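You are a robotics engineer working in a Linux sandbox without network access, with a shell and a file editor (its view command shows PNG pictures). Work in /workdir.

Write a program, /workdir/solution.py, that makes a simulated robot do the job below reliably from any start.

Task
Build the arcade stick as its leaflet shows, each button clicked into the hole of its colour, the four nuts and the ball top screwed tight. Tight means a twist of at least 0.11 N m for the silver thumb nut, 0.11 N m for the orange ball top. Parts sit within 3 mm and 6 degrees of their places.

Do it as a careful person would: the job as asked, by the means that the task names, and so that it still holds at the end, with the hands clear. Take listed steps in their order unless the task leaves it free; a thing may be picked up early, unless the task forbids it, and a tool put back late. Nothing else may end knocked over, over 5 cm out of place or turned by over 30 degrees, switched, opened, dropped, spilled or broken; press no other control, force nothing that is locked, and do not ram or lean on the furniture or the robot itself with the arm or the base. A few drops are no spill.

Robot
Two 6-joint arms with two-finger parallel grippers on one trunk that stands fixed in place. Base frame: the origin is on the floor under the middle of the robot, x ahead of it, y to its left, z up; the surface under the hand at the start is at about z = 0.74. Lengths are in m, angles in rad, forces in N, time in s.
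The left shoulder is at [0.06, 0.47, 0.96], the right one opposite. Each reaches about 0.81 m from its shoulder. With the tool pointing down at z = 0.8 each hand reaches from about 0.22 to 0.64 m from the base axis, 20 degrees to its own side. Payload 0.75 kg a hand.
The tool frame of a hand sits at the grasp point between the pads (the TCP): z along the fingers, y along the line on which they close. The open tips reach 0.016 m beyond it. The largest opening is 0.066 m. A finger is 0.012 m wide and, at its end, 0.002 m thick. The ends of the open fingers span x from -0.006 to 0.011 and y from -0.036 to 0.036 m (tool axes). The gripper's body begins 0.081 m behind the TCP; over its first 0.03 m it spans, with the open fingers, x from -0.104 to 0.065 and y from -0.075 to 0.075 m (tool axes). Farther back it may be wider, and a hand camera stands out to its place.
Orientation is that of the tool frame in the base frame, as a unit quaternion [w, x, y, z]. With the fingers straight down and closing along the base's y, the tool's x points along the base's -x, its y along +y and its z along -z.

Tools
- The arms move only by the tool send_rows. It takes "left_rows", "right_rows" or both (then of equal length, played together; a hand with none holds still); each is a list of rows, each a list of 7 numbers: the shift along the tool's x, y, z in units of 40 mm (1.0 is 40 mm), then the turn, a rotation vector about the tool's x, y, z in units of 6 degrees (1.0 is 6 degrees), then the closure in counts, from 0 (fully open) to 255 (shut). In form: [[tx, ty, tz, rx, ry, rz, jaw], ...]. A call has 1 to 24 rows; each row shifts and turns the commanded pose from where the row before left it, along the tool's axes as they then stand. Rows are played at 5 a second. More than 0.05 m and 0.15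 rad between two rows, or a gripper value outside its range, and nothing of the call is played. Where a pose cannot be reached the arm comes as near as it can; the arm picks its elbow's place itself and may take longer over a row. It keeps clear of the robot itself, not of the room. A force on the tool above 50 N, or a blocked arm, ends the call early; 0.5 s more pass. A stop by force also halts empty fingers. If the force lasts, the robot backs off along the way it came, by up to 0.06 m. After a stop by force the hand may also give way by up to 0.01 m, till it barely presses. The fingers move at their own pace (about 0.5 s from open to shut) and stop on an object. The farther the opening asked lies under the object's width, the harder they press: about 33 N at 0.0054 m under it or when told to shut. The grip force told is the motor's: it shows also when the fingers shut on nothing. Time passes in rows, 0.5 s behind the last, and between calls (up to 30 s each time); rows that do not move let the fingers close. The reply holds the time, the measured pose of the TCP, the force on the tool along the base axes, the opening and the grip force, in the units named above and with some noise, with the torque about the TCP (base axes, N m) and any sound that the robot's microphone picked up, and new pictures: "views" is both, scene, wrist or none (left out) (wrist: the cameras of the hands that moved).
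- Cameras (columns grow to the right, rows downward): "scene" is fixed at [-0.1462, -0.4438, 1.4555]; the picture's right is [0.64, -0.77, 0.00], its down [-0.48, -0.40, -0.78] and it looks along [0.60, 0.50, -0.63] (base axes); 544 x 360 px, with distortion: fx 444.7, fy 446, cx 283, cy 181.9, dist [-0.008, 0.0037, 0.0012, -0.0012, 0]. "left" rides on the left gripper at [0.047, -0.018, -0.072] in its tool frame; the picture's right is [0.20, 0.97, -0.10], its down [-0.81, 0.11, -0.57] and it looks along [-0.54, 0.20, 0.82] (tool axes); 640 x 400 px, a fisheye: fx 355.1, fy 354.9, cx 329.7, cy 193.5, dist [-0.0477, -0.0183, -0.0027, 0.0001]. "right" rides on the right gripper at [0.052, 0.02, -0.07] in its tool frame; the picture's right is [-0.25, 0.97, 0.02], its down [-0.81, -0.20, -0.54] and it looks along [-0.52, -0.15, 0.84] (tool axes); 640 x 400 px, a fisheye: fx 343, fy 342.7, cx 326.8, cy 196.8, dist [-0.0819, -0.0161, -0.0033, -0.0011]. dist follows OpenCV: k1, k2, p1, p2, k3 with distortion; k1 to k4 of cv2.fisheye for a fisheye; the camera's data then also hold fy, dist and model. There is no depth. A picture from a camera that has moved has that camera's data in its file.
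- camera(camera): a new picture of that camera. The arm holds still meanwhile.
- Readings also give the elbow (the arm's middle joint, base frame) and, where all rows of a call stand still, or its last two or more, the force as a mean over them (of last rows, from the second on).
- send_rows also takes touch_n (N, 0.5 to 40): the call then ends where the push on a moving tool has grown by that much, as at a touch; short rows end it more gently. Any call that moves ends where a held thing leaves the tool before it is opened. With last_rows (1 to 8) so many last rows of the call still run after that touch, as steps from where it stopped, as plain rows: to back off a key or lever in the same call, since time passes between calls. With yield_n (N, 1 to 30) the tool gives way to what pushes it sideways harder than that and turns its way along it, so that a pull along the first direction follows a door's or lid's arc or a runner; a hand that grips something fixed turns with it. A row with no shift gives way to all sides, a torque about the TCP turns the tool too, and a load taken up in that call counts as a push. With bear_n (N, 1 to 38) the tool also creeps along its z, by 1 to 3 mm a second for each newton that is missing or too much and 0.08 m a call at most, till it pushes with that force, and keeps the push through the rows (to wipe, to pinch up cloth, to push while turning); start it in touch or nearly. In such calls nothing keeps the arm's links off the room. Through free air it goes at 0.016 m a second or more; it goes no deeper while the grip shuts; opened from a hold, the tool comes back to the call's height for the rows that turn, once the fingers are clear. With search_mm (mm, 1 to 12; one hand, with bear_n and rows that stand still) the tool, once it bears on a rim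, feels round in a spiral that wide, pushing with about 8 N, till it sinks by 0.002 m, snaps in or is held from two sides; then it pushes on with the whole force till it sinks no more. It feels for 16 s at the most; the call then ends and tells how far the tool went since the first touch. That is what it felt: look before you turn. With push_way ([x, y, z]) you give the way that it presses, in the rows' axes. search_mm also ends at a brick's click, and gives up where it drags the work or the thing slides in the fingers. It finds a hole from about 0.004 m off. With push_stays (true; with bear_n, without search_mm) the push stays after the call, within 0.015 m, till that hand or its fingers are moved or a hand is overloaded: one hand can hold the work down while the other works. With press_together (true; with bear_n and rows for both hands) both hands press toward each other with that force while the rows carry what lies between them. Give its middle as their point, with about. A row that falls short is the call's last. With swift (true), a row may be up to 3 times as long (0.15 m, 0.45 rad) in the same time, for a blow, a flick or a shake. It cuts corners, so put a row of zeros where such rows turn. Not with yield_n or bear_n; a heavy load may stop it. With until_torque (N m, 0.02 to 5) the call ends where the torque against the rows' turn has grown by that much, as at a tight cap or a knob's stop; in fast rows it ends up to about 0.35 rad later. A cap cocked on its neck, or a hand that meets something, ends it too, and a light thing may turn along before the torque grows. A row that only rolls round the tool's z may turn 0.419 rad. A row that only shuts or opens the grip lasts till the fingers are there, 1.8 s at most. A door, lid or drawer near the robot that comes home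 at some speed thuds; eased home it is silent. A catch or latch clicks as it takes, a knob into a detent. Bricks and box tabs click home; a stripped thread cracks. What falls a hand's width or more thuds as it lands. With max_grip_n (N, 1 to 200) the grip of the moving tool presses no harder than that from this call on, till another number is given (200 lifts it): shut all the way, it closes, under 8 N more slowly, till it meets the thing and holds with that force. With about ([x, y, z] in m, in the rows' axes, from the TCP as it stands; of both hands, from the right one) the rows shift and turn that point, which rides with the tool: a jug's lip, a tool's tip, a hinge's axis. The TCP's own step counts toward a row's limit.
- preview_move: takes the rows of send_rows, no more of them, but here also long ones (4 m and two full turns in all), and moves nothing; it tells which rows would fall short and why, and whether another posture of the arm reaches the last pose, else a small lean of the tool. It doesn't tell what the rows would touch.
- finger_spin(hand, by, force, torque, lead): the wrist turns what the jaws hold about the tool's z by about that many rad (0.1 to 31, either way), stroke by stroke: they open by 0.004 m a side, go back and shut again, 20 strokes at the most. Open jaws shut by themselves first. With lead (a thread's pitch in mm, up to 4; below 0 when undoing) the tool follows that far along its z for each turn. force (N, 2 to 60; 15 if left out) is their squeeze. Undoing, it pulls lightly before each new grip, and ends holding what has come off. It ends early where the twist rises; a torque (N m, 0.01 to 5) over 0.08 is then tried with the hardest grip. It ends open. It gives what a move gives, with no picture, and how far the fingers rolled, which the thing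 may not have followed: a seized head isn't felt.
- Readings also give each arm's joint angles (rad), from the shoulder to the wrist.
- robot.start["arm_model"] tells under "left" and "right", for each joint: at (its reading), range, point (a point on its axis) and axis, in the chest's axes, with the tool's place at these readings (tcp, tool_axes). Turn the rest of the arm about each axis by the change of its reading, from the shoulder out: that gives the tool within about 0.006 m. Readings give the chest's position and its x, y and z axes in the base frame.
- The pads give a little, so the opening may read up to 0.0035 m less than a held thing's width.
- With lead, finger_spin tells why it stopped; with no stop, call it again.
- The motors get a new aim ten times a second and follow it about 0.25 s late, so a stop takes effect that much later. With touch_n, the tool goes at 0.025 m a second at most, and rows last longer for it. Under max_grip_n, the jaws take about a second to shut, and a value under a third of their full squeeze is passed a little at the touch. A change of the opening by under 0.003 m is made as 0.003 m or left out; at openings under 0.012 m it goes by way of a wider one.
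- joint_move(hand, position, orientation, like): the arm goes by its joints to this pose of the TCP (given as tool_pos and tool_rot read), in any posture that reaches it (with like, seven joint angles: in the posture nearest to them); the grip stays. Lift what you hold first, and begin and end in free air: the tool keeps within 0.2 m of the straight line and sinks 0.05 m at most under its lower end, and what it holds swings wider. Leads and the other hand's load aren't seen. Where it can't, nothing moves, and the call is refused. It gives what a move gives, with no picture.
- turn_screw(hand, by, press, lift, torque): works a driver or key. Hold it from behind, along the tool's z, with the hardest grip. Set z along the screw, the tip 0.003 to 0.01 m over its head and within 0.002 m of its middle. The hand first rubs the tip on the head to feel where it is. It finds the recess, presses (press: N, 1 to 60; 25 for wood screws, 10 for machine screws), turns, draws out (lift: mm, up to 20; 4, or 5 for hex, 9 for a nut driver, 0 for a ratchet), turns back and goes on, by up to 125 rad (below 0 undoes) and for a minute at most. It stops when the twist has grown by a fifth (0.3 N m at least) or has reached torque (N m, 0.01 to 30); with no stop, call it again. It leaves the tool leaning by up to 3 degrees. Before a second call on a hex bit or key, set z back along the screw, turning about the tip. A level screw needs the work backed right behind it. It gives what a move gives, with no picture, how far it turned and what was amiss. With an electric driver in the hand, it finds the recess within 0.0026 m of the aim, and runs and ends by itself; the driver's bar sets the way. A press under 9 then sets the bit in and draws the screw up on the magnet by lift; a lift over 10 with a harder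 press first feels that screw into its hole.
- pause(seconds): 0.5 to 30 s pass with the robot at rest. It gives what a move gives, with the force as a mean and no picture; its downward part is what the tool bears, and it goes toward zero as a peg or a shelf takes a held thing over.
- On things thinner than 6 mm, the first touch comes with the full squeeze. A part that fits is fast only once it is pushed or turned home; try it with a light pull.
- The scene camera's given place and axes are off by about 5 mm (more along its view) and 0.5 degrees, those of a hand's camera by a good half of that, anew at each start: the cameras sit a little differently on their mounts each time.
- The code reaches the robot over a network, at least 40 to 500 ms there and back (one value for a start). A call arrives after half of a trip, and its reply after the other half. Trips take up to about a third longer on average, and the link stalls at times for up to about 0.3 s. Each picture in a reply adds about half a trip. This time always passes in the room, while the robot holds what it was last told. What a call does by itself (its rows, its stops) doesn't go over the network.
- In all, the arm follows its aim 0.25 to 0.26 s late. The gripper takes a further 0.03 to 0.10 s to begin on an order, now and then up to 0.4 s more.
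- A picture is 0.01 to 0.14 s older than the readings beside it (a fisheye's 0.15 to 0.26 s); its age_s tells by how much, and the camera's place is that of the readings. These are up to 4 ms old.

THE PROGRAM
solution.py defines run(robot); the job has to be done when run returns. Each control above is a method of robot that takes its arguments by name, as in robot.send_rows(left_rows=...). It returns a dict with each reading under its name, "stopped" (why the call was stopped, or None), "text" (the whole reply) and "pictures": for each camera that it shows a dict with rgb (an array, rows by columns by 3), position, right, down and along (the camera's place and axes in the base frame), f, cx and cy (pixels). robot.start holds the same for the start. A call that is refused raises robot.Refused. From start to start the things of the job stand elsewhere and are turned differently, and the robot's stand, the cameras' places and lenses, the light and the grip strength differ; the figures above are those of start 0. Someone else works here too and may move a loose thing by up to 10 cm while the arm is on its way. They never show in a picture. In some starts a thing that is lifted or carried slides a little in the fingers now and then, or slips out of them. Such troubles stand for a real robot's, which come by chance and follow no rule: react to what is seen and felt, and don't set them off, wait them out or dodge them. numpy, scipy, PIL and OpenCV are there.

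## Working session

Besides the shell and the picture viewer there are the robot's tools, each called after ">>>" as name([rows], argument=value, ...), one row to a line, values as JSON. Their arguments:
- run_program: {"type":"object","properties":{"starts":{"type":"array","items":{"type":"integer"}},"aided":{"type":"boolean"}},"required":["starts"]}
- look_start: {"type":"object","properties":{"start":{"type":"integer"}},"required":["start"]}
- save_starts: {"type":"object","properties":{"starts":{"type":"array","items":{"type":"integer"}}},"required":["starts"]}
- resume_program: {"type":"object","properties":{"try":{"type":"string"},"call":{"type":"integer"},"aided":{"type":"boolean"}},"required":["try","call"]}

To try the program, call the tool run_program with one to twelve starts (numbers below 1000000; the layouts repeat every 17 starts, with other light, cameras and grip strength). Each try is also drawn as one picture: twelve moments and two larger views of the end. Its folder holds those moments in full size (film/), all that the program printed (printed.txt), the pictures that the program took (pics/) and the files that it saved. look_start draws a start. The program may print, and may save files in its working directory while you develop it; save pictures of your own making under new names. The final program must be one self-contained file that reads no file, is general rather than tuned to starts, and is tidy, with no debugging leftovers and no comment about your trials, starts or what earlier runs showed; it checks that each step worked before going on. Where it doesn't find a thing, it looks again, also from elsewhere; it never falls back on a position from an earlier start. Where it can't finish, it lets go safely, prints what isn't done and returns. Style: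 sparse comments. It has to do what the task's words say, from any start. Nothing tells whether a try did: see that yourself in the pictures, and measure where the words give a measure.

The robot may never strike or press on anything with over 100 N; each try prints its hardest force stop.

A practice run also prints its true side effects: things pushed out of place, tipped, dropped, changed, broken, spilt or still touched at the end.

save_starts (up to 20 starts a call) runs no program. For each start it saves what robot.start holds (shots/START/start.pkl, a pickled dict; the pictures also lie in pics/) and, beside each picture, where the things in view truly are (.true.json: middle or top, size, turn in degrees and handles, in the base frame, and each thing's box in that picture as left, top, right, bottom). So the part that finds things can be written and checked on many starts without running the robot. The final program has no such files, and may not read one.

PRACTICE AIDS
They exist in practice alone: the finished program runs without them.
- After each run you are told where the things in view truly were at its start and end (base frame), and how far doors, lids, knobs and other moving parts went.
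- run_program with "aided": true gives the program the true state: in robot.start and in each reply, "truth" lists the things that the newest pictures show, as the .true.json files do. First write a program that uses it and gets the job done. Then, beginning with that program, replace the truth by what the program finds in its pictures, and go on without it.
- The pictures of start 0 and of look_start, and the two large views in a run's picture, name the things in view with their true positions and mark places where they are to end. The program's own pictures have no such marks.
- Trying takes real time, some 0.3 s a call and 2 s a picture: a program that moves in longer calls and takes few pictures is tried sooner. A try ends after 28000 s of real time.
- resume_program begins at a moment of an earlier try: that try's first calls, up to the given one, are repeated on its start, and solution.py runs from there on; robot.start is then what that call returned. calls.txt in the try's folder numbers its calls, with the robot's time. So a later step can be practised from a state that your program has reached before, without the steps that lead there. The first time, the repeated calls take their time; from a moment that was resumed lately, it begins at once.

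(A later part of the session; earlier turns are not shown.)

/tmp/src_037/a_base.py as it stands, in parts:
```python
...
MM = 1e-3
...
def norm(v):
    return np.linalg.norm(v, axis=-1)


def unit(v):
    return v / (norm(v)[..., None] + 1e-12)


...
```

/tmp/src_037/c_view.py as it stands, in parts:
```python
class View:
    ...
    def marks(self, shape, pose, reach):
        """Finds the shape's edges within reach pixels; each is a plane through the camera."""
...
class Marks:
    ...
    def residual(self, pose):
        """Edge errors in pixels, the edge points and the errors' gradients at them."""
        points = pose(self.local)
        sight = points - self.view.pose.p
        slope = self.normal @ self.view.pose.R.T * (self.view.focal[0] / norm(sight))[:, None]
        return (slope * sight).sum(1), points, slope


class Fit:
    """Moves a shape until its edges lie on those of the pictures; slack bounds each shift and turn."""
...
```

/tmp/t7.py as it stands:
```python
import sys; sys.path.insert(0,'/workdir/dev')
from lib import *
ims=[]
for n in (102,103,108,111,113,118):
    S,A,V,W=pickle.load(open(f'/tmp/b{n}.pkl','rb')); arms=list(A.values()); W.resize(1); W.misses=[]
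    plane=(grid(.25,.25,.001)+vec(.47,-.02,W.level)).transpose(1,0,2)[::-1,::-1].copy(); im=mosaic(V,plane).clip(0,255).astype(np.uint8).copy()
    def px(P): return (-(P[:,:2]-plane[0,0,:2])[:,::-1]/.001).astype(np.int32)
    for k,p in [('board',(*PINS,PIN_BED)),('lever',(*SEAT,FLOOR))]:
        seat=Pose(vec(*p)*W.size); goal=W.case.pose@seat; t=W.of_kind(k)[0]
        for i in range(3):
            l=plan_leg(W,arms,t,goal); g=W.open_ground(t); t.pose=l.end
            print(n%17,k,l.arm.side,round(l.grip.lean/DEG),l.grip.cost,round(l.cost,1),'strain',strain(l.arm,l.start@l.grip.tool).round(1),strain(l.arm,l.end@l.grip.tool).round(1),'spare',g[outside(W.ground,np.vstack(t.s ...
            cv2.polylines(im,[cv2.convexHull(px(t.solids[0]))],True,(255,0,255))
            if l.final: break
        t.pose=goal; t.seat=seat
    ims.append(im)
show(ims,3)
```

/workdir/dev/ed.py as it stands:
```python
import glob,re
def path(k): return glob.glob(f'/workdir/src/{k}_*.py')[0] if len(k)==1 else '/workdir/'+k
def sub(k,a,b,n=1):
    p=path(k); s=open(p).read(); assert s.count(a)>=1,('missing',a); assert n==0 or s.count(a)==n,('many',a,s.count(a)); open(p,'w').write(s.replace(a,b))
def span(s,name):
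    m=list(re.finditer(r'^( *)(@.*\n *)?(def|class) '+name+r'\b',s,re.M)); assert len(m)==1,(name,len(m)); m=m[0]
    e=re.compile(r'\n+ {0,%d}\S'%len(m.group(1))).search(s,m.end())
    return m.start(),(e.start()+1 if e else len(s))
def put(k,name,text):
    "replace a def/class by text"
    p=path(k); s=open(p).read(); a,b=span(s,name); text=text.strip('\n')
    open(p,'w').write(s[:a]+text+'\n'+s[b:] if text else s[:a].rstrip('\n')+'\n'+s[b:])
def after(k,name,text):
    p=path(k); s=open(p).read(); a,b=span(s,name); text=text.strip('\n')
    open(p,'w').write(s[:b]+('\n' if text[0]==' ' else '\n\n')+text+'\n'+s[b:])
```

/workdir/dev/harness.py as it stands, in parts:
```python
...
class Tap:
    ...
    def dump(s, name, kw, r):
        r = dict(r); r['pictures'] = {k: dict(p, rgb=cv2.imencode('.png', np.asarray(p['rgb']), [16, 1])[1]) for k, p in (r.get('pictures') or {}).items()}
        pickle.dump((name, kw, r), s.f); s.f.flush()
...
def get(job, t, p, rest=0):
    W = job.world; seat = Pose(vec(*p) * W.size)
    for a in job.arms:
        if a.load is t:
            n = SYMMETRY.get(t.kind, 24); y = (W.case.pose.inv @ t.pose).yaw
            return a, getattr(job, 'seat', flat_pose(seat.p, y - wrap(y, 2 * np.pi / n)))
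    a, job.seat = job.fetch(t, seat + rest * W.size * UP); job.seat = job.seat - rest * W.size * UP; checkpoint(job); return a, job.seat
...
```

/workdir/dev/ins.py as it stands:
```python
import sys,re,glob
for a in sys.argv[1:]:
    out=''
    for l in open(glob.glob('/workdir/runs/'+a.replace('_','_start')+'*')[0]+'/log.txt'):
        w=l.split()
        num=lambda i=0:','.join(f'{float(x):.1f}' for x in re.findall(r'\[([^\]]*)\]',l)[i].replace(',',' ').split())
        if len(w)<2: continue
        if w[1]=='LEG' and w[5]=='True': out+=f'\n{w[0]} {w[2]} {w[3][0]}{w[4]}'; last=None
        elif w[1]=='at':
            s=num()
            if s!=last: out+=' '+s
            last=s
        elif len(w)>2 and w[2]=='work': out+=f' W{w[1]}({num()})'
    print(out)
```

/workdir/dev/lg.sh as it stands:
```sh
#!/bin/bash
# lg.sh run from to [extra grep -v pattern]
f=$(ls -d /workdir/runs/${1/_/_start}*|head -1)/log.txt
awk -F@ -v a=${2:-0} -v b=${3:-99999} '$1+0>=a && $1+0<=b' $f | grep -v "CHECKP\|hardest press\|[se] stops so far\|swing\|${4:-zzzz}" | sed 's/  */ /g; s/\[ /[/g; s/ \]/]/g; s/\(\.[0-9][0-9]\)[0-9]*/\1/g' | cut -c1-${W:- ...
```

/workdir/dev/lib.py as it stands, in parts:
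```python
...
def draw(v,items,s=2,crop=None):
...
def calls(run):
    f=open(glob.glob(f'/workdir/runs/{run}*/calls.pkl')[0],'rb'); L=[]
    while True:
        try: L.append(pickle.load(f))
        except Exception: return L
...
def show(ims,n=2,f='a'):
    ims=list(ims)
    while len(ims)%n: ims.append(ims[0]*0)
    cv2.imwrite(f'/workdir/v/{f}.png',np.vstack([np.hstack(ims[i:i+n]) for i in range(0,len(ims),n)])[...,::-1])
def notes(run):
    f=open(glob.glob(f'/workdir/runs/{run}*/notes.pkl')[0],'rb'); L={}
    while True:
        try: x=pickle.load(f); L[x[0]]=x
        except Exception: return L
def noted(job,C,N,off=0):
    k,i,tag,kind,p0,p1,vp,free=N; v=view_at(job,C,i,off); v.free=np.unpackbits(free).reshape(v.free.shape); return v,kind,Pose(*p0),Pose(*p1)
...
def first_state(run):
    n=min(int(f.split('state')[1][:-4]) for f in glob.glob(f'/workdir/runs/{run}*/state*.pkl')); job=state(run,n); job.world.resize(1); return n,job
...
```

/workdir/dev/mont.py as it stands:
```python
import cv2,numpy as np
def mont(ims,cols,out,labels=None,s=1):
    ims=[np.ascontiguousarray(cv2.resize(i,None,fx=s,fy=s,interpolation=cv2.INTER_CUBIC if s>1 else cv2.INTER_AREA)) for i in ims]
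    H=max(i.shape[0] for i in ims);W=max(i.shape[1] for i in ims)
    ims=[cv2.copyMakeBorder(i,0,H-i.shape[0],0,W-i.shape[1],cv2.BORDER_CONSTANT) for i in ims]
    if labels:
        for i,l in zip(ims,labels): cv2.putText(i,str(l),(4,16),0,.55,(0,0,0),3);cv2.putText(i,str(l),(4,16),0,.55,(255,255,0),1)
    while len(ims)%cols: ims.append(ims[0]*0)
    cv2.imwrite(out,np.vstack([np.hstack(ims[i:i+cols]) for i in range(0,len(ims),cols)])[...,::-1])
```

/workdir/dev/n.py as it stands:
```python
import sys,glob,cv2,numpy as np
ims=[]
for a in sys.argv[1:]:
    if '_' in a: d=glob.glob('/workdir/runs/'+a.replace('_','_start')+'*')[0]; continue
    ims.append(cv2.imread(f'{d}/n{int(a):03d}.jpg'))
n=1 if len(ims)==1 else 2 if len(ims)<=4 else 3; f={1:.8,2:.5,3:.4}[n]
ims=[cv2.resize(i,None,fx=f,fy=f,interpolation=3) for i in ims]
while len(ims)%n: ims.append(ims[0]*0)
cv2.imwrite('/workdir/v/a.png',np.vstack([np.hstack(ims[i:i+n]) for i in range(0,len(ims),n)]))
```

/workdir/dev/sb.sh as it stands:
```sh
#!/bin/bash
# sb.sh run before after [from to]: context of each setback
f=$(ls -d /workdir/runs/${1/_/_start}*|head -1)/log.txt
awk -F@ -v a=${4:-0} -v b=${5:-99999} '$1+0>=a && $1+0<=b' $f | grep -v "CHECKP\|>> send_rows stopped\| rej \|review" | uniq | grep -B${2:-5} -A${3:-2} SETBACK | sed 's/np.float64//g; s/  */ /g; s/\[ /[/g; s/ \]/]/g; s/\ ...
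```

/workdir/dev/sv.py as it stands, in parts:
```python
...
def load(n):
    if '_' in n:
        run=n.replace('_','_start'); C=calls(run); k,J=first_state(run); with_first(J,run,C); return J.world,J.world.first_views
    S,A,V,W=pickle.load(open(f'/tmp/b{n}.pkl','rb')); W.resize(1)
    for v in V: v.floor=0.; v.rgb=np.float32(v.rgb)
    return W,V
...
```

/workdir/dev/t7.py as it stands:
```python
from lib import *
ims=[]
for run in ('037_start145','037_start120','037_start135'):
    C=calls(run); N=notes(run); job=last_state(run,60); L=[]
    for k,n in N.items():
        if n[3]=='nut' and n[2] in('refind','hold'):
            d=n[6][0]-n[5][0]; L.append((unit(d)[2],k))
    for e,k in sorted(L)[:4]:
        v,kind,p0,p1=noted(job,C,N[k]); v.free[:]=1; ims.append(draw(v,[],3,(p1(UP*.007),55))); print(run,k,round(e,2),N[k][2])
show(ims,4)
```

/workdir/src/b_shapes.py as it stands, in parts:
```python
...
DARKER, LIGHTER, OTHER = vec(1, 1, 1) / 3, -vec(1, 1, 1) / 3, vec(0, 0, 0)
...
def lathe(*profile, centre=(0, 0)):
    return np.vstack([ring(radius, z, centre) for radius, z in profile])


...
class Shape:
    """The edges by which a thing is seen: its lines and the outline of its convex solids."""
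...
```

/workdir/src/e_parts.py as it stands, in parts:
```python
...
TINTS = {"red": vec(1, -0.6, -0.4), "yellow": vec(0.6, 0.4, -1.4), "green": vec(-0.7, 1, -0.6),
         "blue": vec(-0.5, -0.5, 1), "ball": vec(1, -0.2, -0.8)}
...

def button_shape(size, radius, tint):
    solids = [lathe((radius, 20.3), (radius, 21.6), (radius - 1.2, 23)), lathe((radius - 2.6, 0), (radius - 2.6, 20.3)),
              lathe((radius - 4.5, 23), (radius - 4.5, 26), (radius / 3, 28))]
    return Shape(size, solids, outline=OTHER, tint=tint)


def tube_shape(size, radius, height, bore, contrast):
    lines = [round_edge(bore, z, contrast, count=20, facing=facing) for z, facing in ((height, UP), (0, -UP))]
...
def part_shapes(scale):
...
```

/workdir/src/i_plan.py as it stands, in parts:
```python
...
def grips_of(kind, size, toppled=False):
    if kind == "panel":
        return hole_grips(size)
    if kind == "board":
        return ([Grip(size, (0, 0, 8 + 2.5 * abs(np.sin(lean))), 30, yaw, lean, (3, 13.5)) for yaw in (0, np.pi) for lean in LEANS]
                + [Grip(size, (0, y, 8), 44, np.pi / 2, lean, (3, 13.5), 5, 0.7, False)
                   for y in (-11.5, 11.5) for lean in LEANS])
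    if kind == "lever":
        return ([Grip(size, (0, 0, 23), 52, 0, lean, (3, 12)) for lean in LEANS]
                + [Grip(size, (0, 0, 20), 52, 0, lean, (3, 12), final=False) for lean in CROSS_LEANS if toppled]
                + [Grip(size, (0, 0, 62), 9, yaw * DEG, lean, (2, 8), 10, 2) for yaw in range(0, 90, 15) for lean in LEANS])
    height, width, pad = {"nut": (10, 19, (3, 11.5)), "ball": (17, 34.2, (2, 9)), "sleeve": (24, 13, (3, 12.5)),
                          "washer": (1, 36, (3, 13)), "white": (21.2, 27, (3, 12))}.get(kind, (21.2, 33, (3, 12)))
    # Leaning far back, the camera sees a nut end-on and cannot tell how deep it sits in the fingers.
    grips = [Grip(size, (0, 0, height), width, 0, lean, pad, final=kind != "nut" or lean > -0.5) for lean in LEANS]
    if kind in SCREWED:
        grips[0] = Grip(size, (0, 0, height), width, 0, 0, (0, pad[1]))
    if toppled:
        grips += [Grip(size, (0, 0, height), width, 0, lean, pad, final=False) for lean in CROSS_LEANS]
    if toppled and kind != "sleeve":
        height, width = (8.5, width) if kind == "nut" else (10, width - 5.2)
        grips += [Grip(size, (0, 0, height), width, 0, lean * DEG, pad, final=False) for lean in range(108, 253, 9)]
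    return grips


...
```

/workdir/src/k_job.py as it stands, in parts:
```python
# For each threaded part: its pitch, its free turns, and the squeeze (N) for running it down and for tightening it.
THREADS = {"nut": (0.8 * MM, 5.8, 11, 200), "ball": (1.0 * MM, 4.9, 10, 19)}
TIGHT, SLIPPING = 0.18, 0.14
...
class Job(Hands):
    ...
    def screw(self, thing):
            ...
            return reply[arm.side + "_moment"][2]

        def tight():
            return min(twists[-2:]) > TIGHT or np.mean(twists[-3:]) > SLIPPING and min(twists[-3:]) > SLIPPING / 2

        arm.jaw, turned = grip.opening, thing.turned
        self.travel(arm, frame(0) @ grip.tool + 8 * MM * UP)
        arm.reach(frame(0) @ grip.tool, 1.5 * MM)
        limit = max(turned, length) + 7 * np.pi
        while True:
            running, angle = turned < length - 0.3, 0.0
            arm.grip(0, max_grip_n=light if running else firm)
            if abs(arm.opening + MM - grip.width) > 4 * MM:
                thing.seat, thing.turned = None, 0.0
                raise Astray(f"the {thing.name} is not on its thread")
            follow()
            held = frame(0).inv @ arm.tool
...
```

View /workdir/v/a.png

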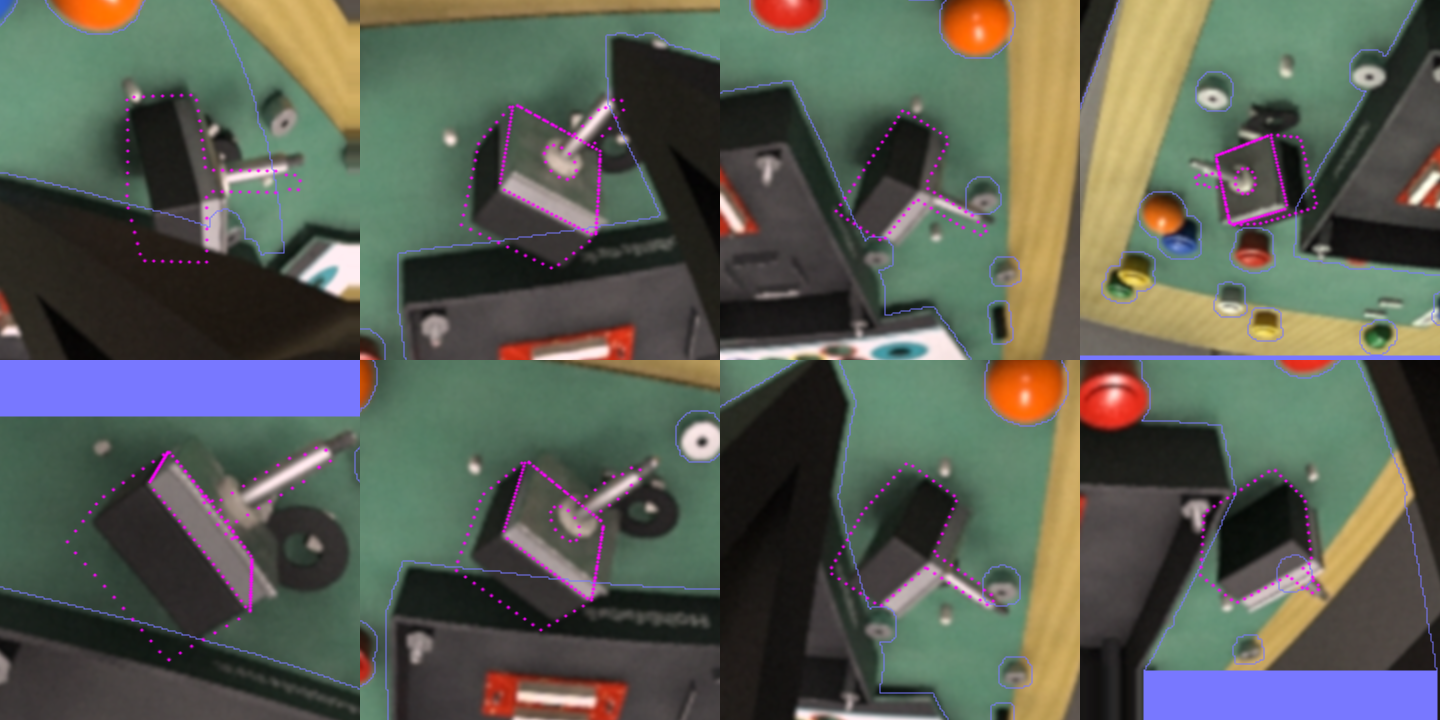

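```bash
cd /workdir && export OMP_NUM_THREADS=1 && sed -i 's/W.misses=\[\]$/W.misses=[]\n    for v in V: v.rgb=np.float32(v.rgb)/' /tmp/t7.py && python3 /tmp/t7.py
```

```text
0 board right -36 0.0 4.3 strain 1.4 2.7 spare 0.0
0 lever right 46 2 13.5 strain 2.7 2.3 spare 0.012
0 lever left 8 0.0 0.9 strain 0.6 0.2 spare 0.0
1 board right 16 0.0 1.8 strain 0.5 1.2 spare 0.0
1 lever right 8 0.0 7.3 strain 0.3 0.3 spare 0.0216
1 lever left 32 0.0 3.9 strain 1.3 1.2 spare 0.0
6 board right -24 0.0 2.6 strain 0.9 1.6 spare 0.0
6 lever right 32 0.0 6.8 strain 1.3 1.8 spare 0.0198
6 lever left 8 0.0 0.8 strain 0.3 0.4 spare 0.0
9 board right 0 0.0 10.2 strain 0.4 0.3 spare 0.015
9 board left 40 0.0 6.5 strain 2.1 2.9 spare 0.0
9 lever right -24 0.0 7.2 strain 1.1 0.7 spare 0.0126
9 lever left 16 0.0 2.0 strain 1.0 0.8 spare 0.0
11 board right 32 0.7 7.7 strain 2.0 1.3 spare 0.0282
11 board left 0 0.0 0.5 strain 0.1 0.2 spare 0.0
11 lever left 32 0.0 2.9 strain 1.4 1.4 spare 0.0
16 board right 32 0.0 7.6 strain 1.7 1.3 spare 0.0126
16 board left 16 0.0 1.1 strain 0.5 0.4 spare 0.0
16 lever left 52 2 11.8 strain 4.5 2.8 spare 0.0
```

View /workdir/v/a.png

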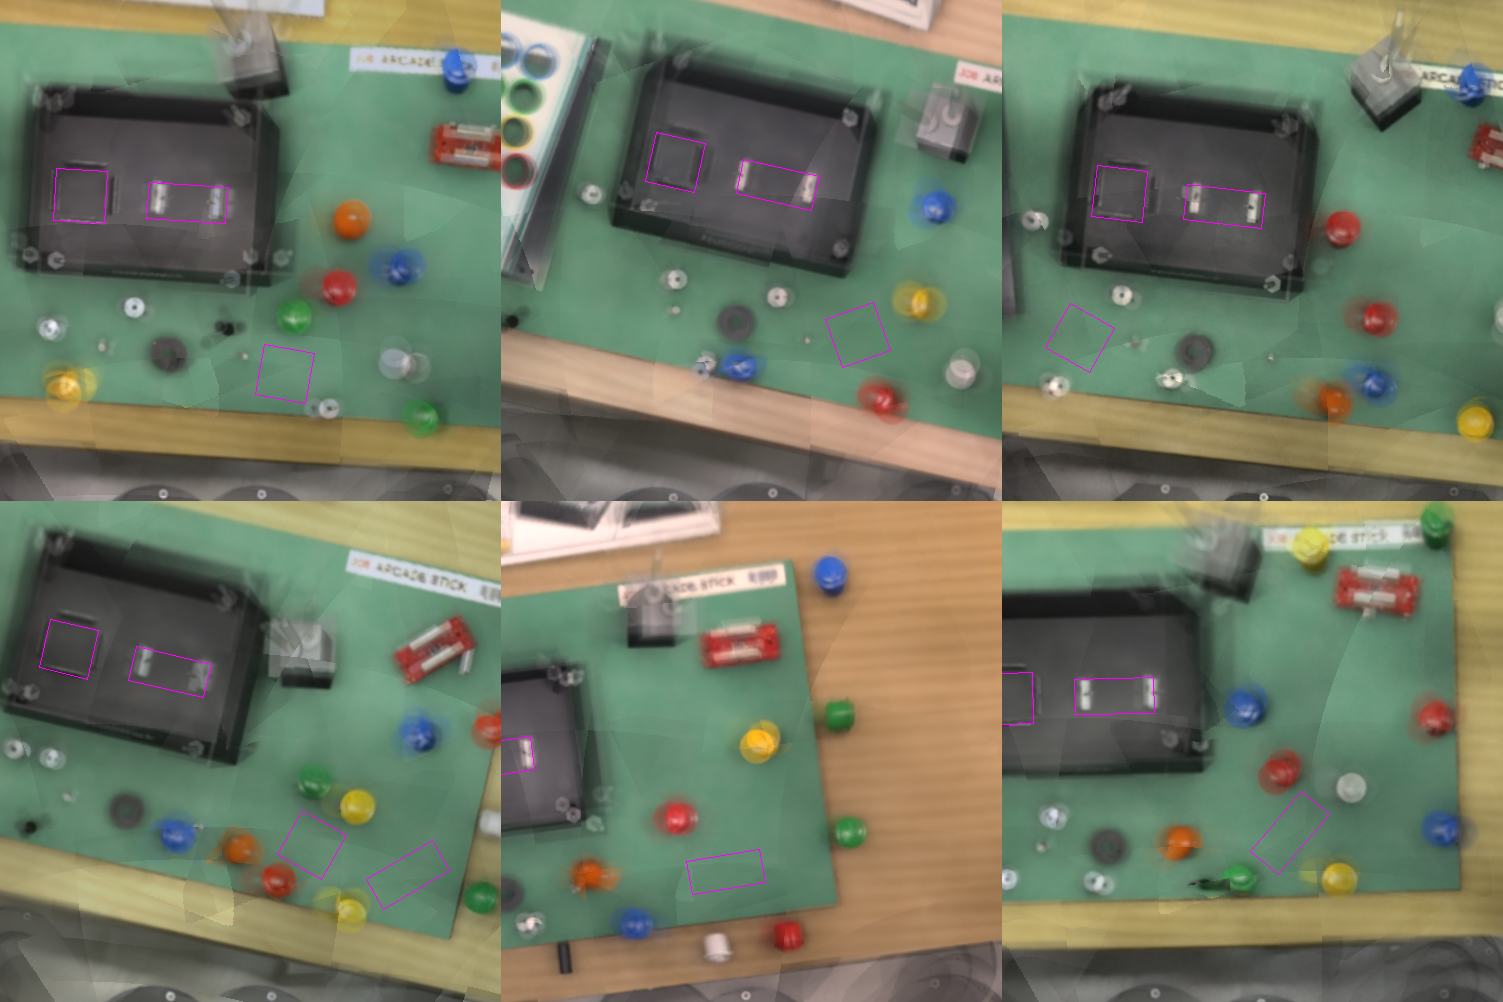

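```bash
cd /workdir && export OMP_NUM_THREADS=1 && grep -H " hold " runs/03[6-9]*/log.txt | grep -v 039_start125 | awk '{split($5,a,"/"); if (a[1]<0.52) print $1,$2,$4,$5,$(NF-1),$NF}' | sed 's/runs.//; s/.log.txt//' ; grep -h " hold " runs/03[6-9]*/log.txt | wc -l; for r in 123 126 149; do echo == $r; dev/sb.sh 039_$r 4 2; done
```

```text
036_start116:754@1490 #62 green 0.42/0.83 0.425 0.427
036_start116:872@1717 #75 blue 0.45/0.83 0.451 0.474
036_start128:616@1209 #55 green 0.47/0.83 0.475 0.489
037_start120:121@243 #20 panel 0.11/0.58 0.109 0.131
037_start120:142@285 #24 nut 0.50/0.68 0.501 0.44
037_start120:403@815 #33 nut 0.41/0.66 0.412 0.438
037_start120:454@940 #39 nut 0.51/0.68 0.515 0.289
037_start120:522@1093 #48 red 0.48/0.81 0.485 0.558
037_start120:665@1354 #75 white 0.39/0.78 0.391 0.35
037_start120:667@1360 #76 white 0.41/0.80 0.408 0.432
037_start130:128@246 #22 nut 0.51/0.69 0.508 0.204
037_start130:239@498 #26 nut 0.48/0.68 0.479 0.486
037_start130:289@616 #32 nut 0.38/0.70 0.377 0.428
037_start130:337@724 #36 nut 0.44/0.68 0.44 0.441
037_start130:698@1430 #81 green 0.51/0.81 0.507 0.495
037_start130:784@1607 #98 sleeve 0.42/0.56 0.145 0.421
037_start130:847@1726 #104 sleeve 0.20/0.40 0.197 0.195
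037_start130:849@1731 #105 sleeve 0.20/0.43 0.202 0.193
037_start130:910@1851 #108 sleeve 0.37/0.45 0.217 0.375
037_start130:912@1855 #109 sleeve 0.42/0.52 0.309 0.419
037_start130:1017@2059 #112 sleeve 0.46/0.52 0.458 0.32
037_start130:1020@2066 #113 sleeve 0.28/0.52 0.278 0.321
037_start130:1032@2091 #115 sleeve 0.49/0.52 0.278 0.493
037_start130:1045@2118 #117 sleeve 0.31/0.58 0.117 0.308
037_start130:1072@2171 #121 sleeve 0.45/0.52 0.298 0.453
037_start130:1085@2197 #123 sleeve 0.43/0.52 0.431 0.331
037_start130:1096@2222 #125 sleeve 0.39/0.56 0.385 0.387
037_start130:1120@2267 #128 sleeve 0.49/0.59 0.493 0.477
037_start130:1123@2274 #129 sleeve 0.40/0.61 0.405 0.314
037_start130:1136@2300 #131 sleeve 0.26/0.61 0.262 0.299
037_start130:1147@2325 #133 sleeve 0.38/0.64 0.249 0.383
037_start130:1173@2374 #136 sleeve 0.50/0.55 0.504 0.507
037_start130:1176@2381 #137 sleeve 0.43/0.54 0.433 0.368
037_start130:1188@2406 #139 sleeve 0.44/0.54 0.44 0.345
037_start130:1201@2431 #141 sleeve 0.18/0.47 0.177 0.071
037_start135:299@630 #29 nut 0.51/0.72 0.505 0.54
037_start135:301@635 #30 nut 0.48/0.71 0.476 0.374
037_start135:360@766 #34 nut 0.43/0.71 0.432 0.386
037_start135:418@896 #39 nut 0.50/0.69 0.503 0.463
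037_start135:603@1279 #63 yellow 0.49/0.79 0.486 0.532
037_start135:740@1558 #84 white 0.43/0.82 0.434 0.438
037_start145:352@756 #37 nut 0.49/0.69 0.493 0.515
038_start124:712@1405 #82 white 0.35/0.79 0.346 0.361
038_start133:454@878 #36 nut 0.45/0.71 0.45 0.454
038_start133:838@1634 #85 white 0.48/0.80 0.484 0.515
039_start123:661@1315 #84 white 0.46/0.77 0.46 0.513
039_start123:674@1342 #87 white 0.45/0.74 0.453 0.316
039_start123:686@1365 #89 white 0.49/0.74 0.49 0.492
039_start126:505@972 #46 red 0.49/0.81 0.486 0.563
039_start126:557@1072 #54 yellow 0.48/0.82 0.484 0.472
039_start126:583@1121 #57 green 0.51/0.79 0.512 0.479
039_start126:612@1179 #62 green 0.51/0.77 0.43 0.514
039_start149:717@1473 #52 yellow 0.47/0.79 0.475 0.475
039_start149:803@1624 #68 blue 0.46/0.77 0.457 0.516
039_start149:824@1657 #71 white 0.50/0.83 0.503 0.544
574
== 123
257@523 swing 22.61 5.65 [0.88 -1.87 0.46] 9.4 0.12 [-1.55 0.74]
258@528 back [0.85 0.11 -4.57]
261@535 swing 28.27 5.65 [-0.77 -0.67 0.37] 10.9 0.13 [-2.07 1.77]
262@539 back [0.67 1.23 0.]
264@542 SETBACK the left arm: stopped in row 7 (left hand): the held thing left the tool; the commanded pose is now the 
265@544 STROKES left 0.0 5.65
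274@558 swing 36.44 0.4 [-1.42 -1.97 0.01] 32.7 0.36 [1.69 1.54]
--
312@636 swing 17.27 5.76 [0.03 0.14 -0.03] 9.3 0.1 [-0.61 0.05]
313@640 back [-0.55 0.15 -0.22]
315@646 swing 23.03 5.76 [-0. -0.48 -0.12] 9.9 0.08 [-0.65 -0.03]
316@650 back [1.6 -0.53 -2.64]
318@655 SETBACK the left arm: stopped in row 13 (left hand): the held thing left the tool; the commanded pose is now the
319@657 STROKES left 0.0 5.76
326@674 swing 34.55 1.88 [8.26 0.31 0.48] 9.2 0.16 [-0.69 -0.3]
--
366@758 swing 16.96 5.65 [-0.38 -0.08 -0.22] 8.7 0.07 [-1.02 -0.98]
367@762 back [-0.09 0.06 -1.02]
369@767 swing 22.61 5.65 [0.42 -0.13 -0.12] 9.0 0.09 [-1.06 -0.95]
370@771 back [-0.61 0.76 -0.14]
372@777 SETBACK the left arm: stopped in row 15 (left hand): the held thing left the tool; the commanded pose is now the
373@779 STROKES left 0.0 5.65
380@796 SETBACK the left arm: stopped in row 5 (left hand): the held thing left the tool; the commanded pose is now the 
381@798 STROKES left 0.0 5.65
387@807 swing 36.44 0.4 [1.47 1.85 0.1] 33.2 0.3 [0.37 0.34]
--
691@1376 at [1.22 -0.88 5.14]
693@1379 at [0.1 0. 3.74]
694@1380 at [1.88 -1.6 3.75]
695@1385 at [1.36 -0.04 3.53]
696@1386 SETBACK the white button did not go in
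701@1398 LEG white left 16 True [300.06 -82.15 743.88] [526.74 58.65 781.04] 1.39
703@1400 #91 refind white 0.84/1.00 [0.01 -4.68 0.32] [0.1 -0.1 1.4] 0.84
== 126
794@1506 at [3.79 1.11 0.37]
797@1510 at [-0.24 1.46 4.6]
798@1511 at [-0.35 0.47 0.09]
799@1516 at [2.71 0.25 4.45]
800@1518 SETBACK the ball did not go in
805@1528 LEG ball right 46 True [448.24 -100.87 758.64] [446.51 141.45 838.63] 4.73
807@1531 #95 refind ball 0.94/1.00 [0.24 -0.76 -0.04] [0. -0. 0.8] 0.94
== 149
208@448 swing 43.04 0.9 [0. -0.08 0.35] 31.9 0.3 [-3.44 -0.44]
211@452 #21 work panel 0.90/0.68 [1.31 -0.43 -0.44] [-0. 0. -0.7]
211@452 LEG nut left 32 True [509.8 146.69 745.76] [623.15 73.29 794.6] 2.95
215@465 #22 refind nut 0.12/1.00 [2.62 -3. 0.12] [0. -0. -0.8] 0.12
215@465 SETBACK the nut is not where it was
262@552 fallen? nut [((0.51), [584, -55, 779.0], 1), ((0.3), [506, 105, 796.0], 0)]
262@552 looked around [('nut', [388, 110, 746.0], 0), ('nut', [432, 92, 746.0], 1), ('nut', [591, 158, 746.0], 2)] 20
```

```bash
cd /workdir && python3 dev/ins.py 039_123 039_126 039_149 | grep "white\|ball\|sleeve\|washer" ; W=130 dev/lg.sh 039_123 650 720 ' at \|rose' | grep "#\|LEG\|grip"; python3 dev/n.py 039_123 83 84 85 87 92 93
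```

```text
651@1296 white l16 W#86(-0.1,-0.1,-0.0) -0.0,0.2,4.4 1.8,-1.2,3.5 2.2,-1.3,3.4 0.4,0.6,4.1 1.1,-0.3,3.5 1.2,-0.6,3.5 W#88(-0.1,0.4,-0.0) 0.3,-0.8,3.7 1.0,-2.6,3.7 1.5,-1.2,3.6 0.1,-0.7,3.4 2.1,-1.9,3.5 4.0,-1.5,3.8 W#90(0.2,-0.5,0.1) 0.6,-0.5,3.5 1.2,-0.8,3.5 1.2,-0.9,5.1 0.1,0.0,3.7 1.9,-1.6,3.8 1.4,-0.0,3.5
701@1398 white l16 W#94(-0.3,0.2,-0.2) 0.3,-1.2,2.2 -0.8,0.2,-1.1 -0.8,0.1,-4.6 -0.6,0.6,-7.8
726@1441 sleeve l8 W#98(0.1,0.3,0.1) -0.8,-0.6,13.1 -1.2,0.1,3.3 -0.9,0.1,0.2 0.4,0.9,-2.7 -1.2,0.2,-14.0 W#99(-0.3,-0.2,0.1)
747@1473 washer l0 W#103(0.6,0.1,-0.1) -1.4,1.1,2.6 -1.3,0.5,-4.8 0.1,0.1,-19.7 W#104(-0.5,-0.1,-0.1)
766@1506 ball l24 W#109(0.0,0.3,-0.1) -0.7,-0.8,3.6 -0.8,-1.2,-1.8 -1.1,-0.6,-4.2 -0.7,-0.3,-4.2 W#110(-0.9,0.4,0.0)
674@1290 white r32 W#75(-0.0,0.2,1.2) -1.2,-0.3,1.0 -0.6,0.9,1.5 2.0,0.5,-1.0 -0.3,0.2,4.9 0.2,0.9,-1.2 0.6,-1.0,-4.4 0.8,0.2,-5.4
707@1357 sleeve l0 W#79(0.1,0.3,-0.2) -1.9,0.4,11.3 -0.6,-0.0,5.2 -0.7,0.6,-1.3 0.4,0.4,-2.9 -0.0,0.6,-15.4 W#80(0.1,0.2,0.1)
729@1390 washer l0 W#84(-0.1,0.0,-0.1) -0.7,1.3,3.4 -0.9,1.5,-4.3 -1.2,1.7,-20.4 W#85(-0.1,-0.1,-0.0)
750@1421 ball r46 W#90(-0.3,-0.6,-0.7) -2.2,-0.7,0.5 -0.5,0.5,0.5 1.1,-0.1,0.4 -0.5,-0.6,1.5 0.5,-0.4,0.2 0.4,3.6,0.6 W#92(0.2,-0.1,0.2) -0.4,0.2,2.8 -0.6,1.5,0.4 -0.8,2.0,0.3 -1.1,-0.3,1.7 0.1,1.1,0.2 2.5,1.6,0.2 W#94(-0.2,0.2,-0.2) -1.1,0.6,0.2 -0.7,0.5,0.2 3.8,1.1,0.4 -0.2,1.5,4.6 -0.3,0.5,0.1 2.7,0.2,4.5
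805@1528 ball r46 W#98(0.2,-0.4,0.6) 0.2,0.1,4.4 -0.6,-0.2,-0.0 1.2,1.1,-0.1 -1.2,-2.3,-0.8 -0.1,0.2,-0.3 1.3,-0.2,-3.5 1.1,1.0,-3.0 W#99(-1.5,0.3,0.1)
813@1641 white r32 W#73(-0.3,-0.2,-0.4) -1.5,-1.3,1.4 -0.3,0.3,-2.1 -0.3,0.2,-10.3
836@1681 sleeve l16 W#77(0.3,0.4,-0.2) 1.4,-1.9,16.4 2.3,-2.7,9.9 4.0,-3.7,10.0 -0.7,-0.0,-1.6 0.7,-0.4,-13.4 W#78(-0.1,-0.2,-0.0)
861@1728 washer l16 W#82(0.2,0.4,0.3) -1.9,1.8,-1.3 0.4,-1.8,0.9 -1.0,0.6,0.1 0.7,-0.8,5.5 0.1,-0.4,0.7 -0.6,2.2,-7.0 0.3,2.2,-19.4 W#83(-0.1,-0.4,-0.3)
888@1777 ball r40 W#88(-0.1,0.1,0.8) -1.2,-0.6,1.6 0.6,-0.3,-0.9 1.2,0.9,-0.9 -1.6,-0.4,3.0 0.2,0.1,-0.8 3.9,0.4,-0.9 1.5,-1.1,-0.9 -0.8,2.0,-0.0 W#90(0.2,-0.1,-0.3) -0.7,0.1,3.5 1.0,-0.2,-0.6 -1.2,-1.8,-4.0 -0.5,-0.2,-4.3 W#91(-1.1,2.0,-0.5)
651@1296 LEG white left 16 True [299.35 -82.73 743.28] [526.69 58.81 780.96] 1.39
655@1308 #83 refind white 0.83/1.00 [0.23 -1.57 0.6] [0.1 0.1 0.7] 0.83
658@1313 gripped white 23.7 25.16 [1.68 -0.94 1.6]
661@1315 #84 hold white 0.46/0.77 [0.41 -0.43 0.44] [0. -0. 0.] 0.46 0.51
663@1321 #85 hold white 0.55/0.74 [-4.86 1.77 3.63] [-0.5 0.7 1.2] 0.39 0.54
663@1321 #86 work panel 0.77/0.21 [-0.09 -0.09 -0.01] [0. -0. 0.]
674@1342 #87 hold white 0.45/0.74 [-0.36 0.07 0.26] [0. 0. -0.] 0.45 0.31
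674@1342 #88 work panel 0.84/0.21 [-0.15 0.38 -0.01] [-0. 0. -0.]
686@1365 #89 hold white 0.49/0.74 [-0.2 0.02 0.18] [0. 0. -0.1] 0.49 0.49
686@1365 #90 work panel 0.77/0.24 [0.25 -0.51 0.13] [0.1 0. 0.]
701@1398 LEG white left 16 True [300.06 -82.15 743.88] [526.74 58.65 781.04] 1.39
703@1400 #91 refind white 0.84/1.00 [0.01 -4.68 0.32] [0.1 -0.1 1.4] 0.84
708@1407 gripped white 23.7 25.16 [0.26 0.5 1.11]
711@1409 #92 hold white 0.54/0.76 [0.21 -0.29 0.4] [0. -0. 0.1] 0.54 0.58
713@1415 #93 hold white 0.52/0.74 [-1. 0.29 0.5] [-0. 0. 0.2] 0.52 0.57
713@1415 #94 work panel 0.74/0.29 [-0.31 0.17 -0.21] [-0. -0.1 -0.1]
```

View /workdir/v/a.png

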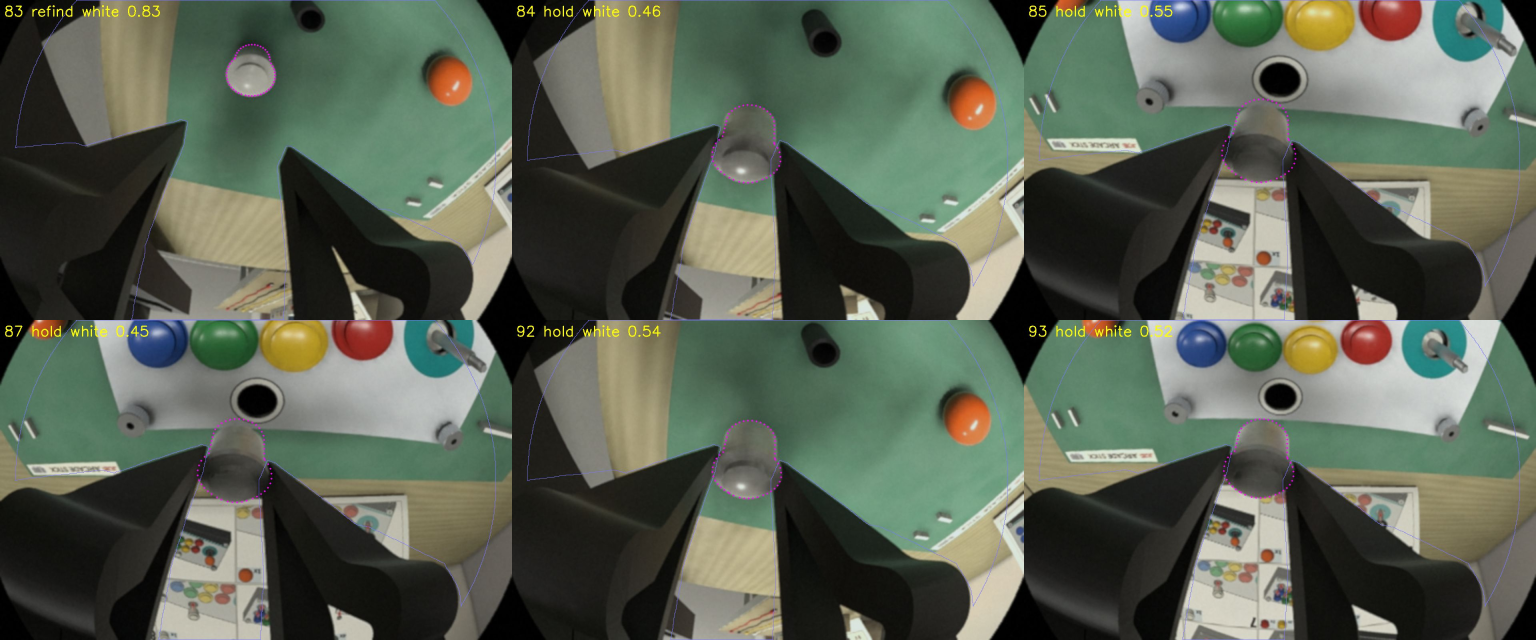

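```bash
cd /workdir && export OMP_NUM_THREADS=1 && cat > dev/holds.py <<'E'
from lib import *
# cache of all in-hand pictures: (run, k, kind, view, prior, posterior, size, first)
H=[]
for run in sorted(glob.glob('/workdir/runs/0[3-9]*')):
    run=run.split('/')[-1]
    if run<'036': continue
    C=calls(run); n,job=first_state(run); N=notes(run); last=None
    for k,x in N.items():
        if x[2]=='hold':
            v,kind,p0,p1=noted(job,C,x); v.rgb=np.uint8(v.rgb.clip(0,255).round()); v.arm=v.arm.side
            H.append((run[:3]+run[-4:].replace('t','_'),k,kind,v,p0,p1,job.world.scale,last=='refind'))
        last=x[2]
pickle.dump(H,open('/tmp/H.pkl','wb')); print(len(H))
E
cd dev; python3 holds.py; cat > /tmp/t8.py <<'E'
import sys; sys.path.insert(0,'/workdir/dev')
from lib import *
H=pickle.load(open('/tmp/H.pkl','rb')); ims=[]
for kinds in (('white',),('red','yellow','green','blue'),('nut',),('ball',)):
    Z=[];E=[];D=[]
    for run,k,kind,v,p0,p1,sc,fi in H:
        if kind not in kinds or not fi: continue
        v.rgb=np.float32(v.rgb); sh=part_shapes(sc)[kind]
        f=Fit([v],sh,p0,[.5*MM]*3+[.003]*3,(6,4,3)); m=v.marks(sh,f.pose,4); e,P,s=m.residual(f.pose); Z+=list(m.local[:,2]/sc/MM); E+=list(e/norm(s)/MM)
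        g=Fit([v],sh,f.pose,[5*MM]*3+[.003]*3,(4,3,2)); D.append((g.pose.p-f.pose.p)@unit(f.pose.p-v.pose.p)/MM)
        if kind in('white','green') and len(ims)<(4 if kind=='white' else 8) and run>'038': ims.append(draw(v,[(sh,f.pose)],3,(f.pose(sh.middle),62)))
    Z=np.array(Z);E=np.array(E); print(kinds,len(D),'depth',np.percentile(D,[10,50,90]))
    for a,b in zip((-1,.1,3,6,9,12,15,18,20.2,21.7,23.1,26.1),(.1,3,6,9,12,15,18,20.2,21.7,23.1,26.1,40)):
        s=(Z>a)&(Z<=b)
        if s.sum()>5: print('  ',a,b,s.sum(),np.percentile(E[s],[25,50,75]))
show(ims,4)
E
python3 /tmp/t8.py
```

```text
574
('white',) 15 depth [-0.58 -0.12  0.69]
   -1 0.1 198 [-0.17  0.    0.14]
   0.1 3 30 [-0.8  -0.58 -0.17]
   3 6 29 [-0.82 -0.68 -0.12]
   6 9 29 [-0.82 -0.68 -0.23]
   9 12 27 [-0.83 -0.54 -0.22]
   12 15 14 [-0.53 -0.28 -0.11]
   20.2 21.7 115 [-0.17 -0.06  0.04]
   21.7 23.1 45 [-0.08  0.06  0.25]
   23.1 26.1 82 [-0.04  0.01  0.09]
   26.1 40 19 [-0.07  0.1   0.49]
('red', 'yellow', 'green', 'blue') 123 depth [-0.5  -0.01  0.58]
   -1 0.1 1841 [-0.13  0.03  0.15]
   0.1 3 200 [-0.66 -0.48 -0.14]
   3 6 184 [-0.71 -0.51 -0.28]
   6 9 148 [-0.7  -0.56 -0.35]
   9 12 112 [-0.77 -0.64 -0.4 ]
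   12 15 57 [-0.83 -0.68 -0.35]
   15 18 11 [-0.79 -0.4  -0.15]
   20.2 21.7 1317 [-0.12 -0.05  0.01]
   21.7 23.1 452 [-0.04  0.04  0.12]
   23.1 26.1 644 [-0.04  0.05  0.12]
   26.1 40 49 [-0.07  0.26  0.47]
('nut',) 43 depth [-0.56  0.22  1.01]
   -1 0.1 272 [-0.09 -0.02  0.06]
   0.1 3 16 [-0.19 -0.14 -0.01]
   3 6 334 [-0.2  -0.06  0.04]
   12 15 2508 [-0.18 -0.05  0.04]
('ball',) 9 depth [-0.57 -0.21  0.01]
   0.1 3 25 [-0.05 -0.03  0.02]
   3 6 23 [-0.04 -0.03 -0.  ]
   6 9 23 [-0.05 -0.01  0.02]
   9 12 48 [-0.12 -0.08 -0.01]
   12 15 19 [-0.11 -0.07 -0.03]
   20.2 21.7 8 [-0.07 -0.06 -0.03]
   23.1 26.1 22 [-0.11 -0.07 -0.02]
   26.1 40 128 [-0.1  -0.05  0.02]
```

View /workdir/v/a.png

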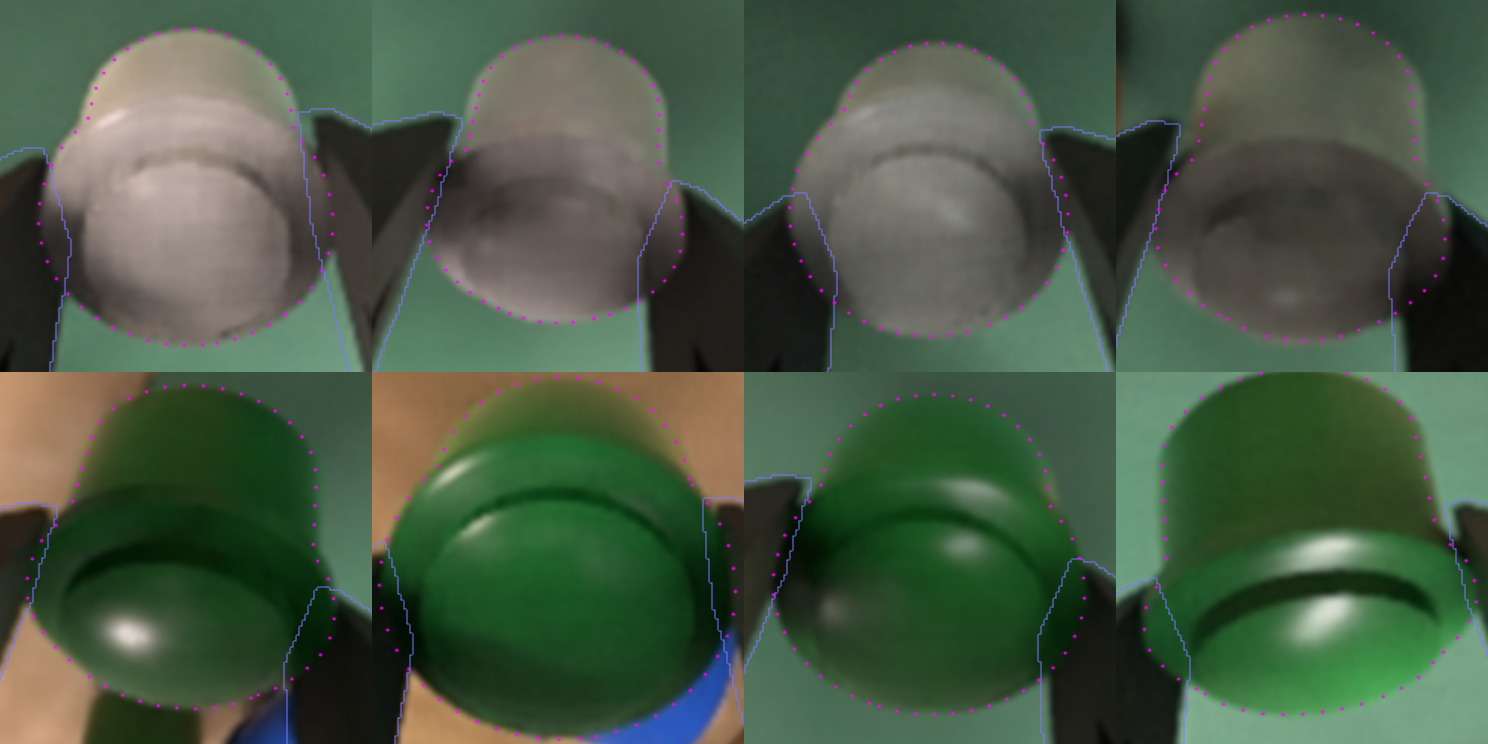

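```bash
cd /workdir && export OMP_NUM_THREADS=1 && cat > /tmp/t9.py <<'E'
import sys; sys.path.insert(0,'/workdir/dev')
from lib import *
H=pickle.load(open('/tmp/H.pkl','rb'))
def bs(size,radius,tint,P):
    rb,r0,zc,z0,rf=P
    solids = [lathe((radius+rf, 20.3), (radius+rf, 21.6), (radius - 1.2, 23)), lathe((radius-r0,z0),(radius - rb, zc), (radius - rb, 20.3)),
              lathe((radius - 4.5, 23), (radius - 4.5, 26), (radius / 3, 28))]
    return Shape(size, solids, outline=OTHER, tint=tint)
kinds=('white',) if sys.argv[1]=='w' else ('red','yellow','green','blue')
L=[h for h in H if h[2] in kinds and h[7]][::1 if len(kinds)==1 else 3]
for h in L: h[3].rgb=np.float32(h[3].rgb)
def ev(P):
    S=[]
    for run,k,kind,v,p0,p1,sc,fi in L:
        sh=bs(sc*MM,13.5 if kind=='white' else 16.5,TINTS.get(kind),P); f=Fit([v],sh,p0,[.7*MM]*3+[.003]*3,(6,4,3,2)); S.append((f.support,(f.pose.p-p0.p)@unit(p0.p-v.pose.p)/MM,(f.pose.p-p0.p)[2]/MM))
    return np.mean(S,0)
P=np.array([1.9,2.8,1,0,0]); print(ev([2.6,2.6,1,0,0])); b=ev(P)
for st in (.3,.15,.15):
    for i in range(5):
        for d in (-st,st):
            while True:
                Q=P.copy(); Q[i]+=d*(2 if i==2 else 1); c=ev(Q)
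                if c[0]>b[0]+.002: P,b=Q,c
                else: break
    print(kinds,P,b)
E
python3 /tmp/t9.py w & python3 /tmp/t9.py c; wait
```

```text
[ 0.53 -0.23  0.19]
('white',) [1.9 2.5 1.  0.  0. ] [ 0.63  0.31 -0.08]
('white',) [1.9 2.5 1.  0.  0. ] [ 0.63  0.31 -0.08]
('white',) [1.9 2.5 1.  0.  0. ] [ 0.63  0.31 -0.08]
[ 0.71 -0.19  0.29]
('red', 'yellow', 'green', 'blue') [1.9 2.5 1.6 0.3 0.3] [ 0.84  0.43 -0.21]
('red', 'yellow', 'green', 'blue') [1.9 2.5 1.6 0.3 0.3] [ 0.84  0.43 -0.21]
('red', 'yellow', 'green', 'blue') [1.9 2.5 1.6 0.3 0.3] [ 0.84  0.43 -0.21]
```

```bash
cd /workdir && export OMP_NUM_THREADS=1 && python3 - <<'E'
import sys; sys.path.insert(0,'dev')
from ed import *
put('e','button_shape','''
def button_shape(size, radius, tint):
    solids = [lathe((radius + 0.15, 20.3), (radius + 0.15, 21.6), (radius - 1.2, 23)),
              lathe((radius - 2.55, 0), (radius - 1.9, 1.3), (radius - 1.9, 20.3)),
              lathe((radius - 4.5, 23), (radius - 4.5, 26), (radius / 3, 28))]
    return Shape(size, solids, outline=OTHER, tint=tint)
''')
sub('i','(10, width - 5.2)','(10, width - 3.8)')
sub('k','"nut": (0.8 * MM, 5.8, 11, 200)','"nut": (0.8 * MM, 5.1, 11, 200)')
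sub('k','+ 7 * np.pi','+ 8 * np.pi')
E
grep -H "gripped ball" runs/03[5-9]*/log.txt | cut -c6-90; python3 dev/n.py 039_126 86 87 88 89 90 98
```

```text
037_start120/log.txt:727@1486 gripped ball 31.9 32.971 [ 0.06  0.34 -0.09]
037_start135/log.txt:795@1657 gripped ball 32.6 33.73 [-0.7  -0.37  1.18]
038_start122/log.txt:918@1785 gripped ball 30.8 31.847 [-0.31  0.02  0.44]
038_start124/log.txt:796@1563 gripped ball 32.8 34.208 [ 0.69 -1.8   0.47]
038_start133/log.txt:899@1734 gripped ball 31.7 32.605 [2.02 0.18 0.73]
039_start123/log.txt:774@1519 gripped ball 30.6 31.869 [ 1.81 -0.13  2.  ]
039_start126/log.txt:758@1439 gripped ball 32.9 33.732 [-0.24 -0.46  0.58]
039_start126/log.txt:811@1538 gripped ball 32.9 33.732 [-0.06 -0.42  0.68]
039_start149/log.txt:897@1798 gripped ball 30.6 31.94 [-0.52 -0.45 -0.3 ]
```

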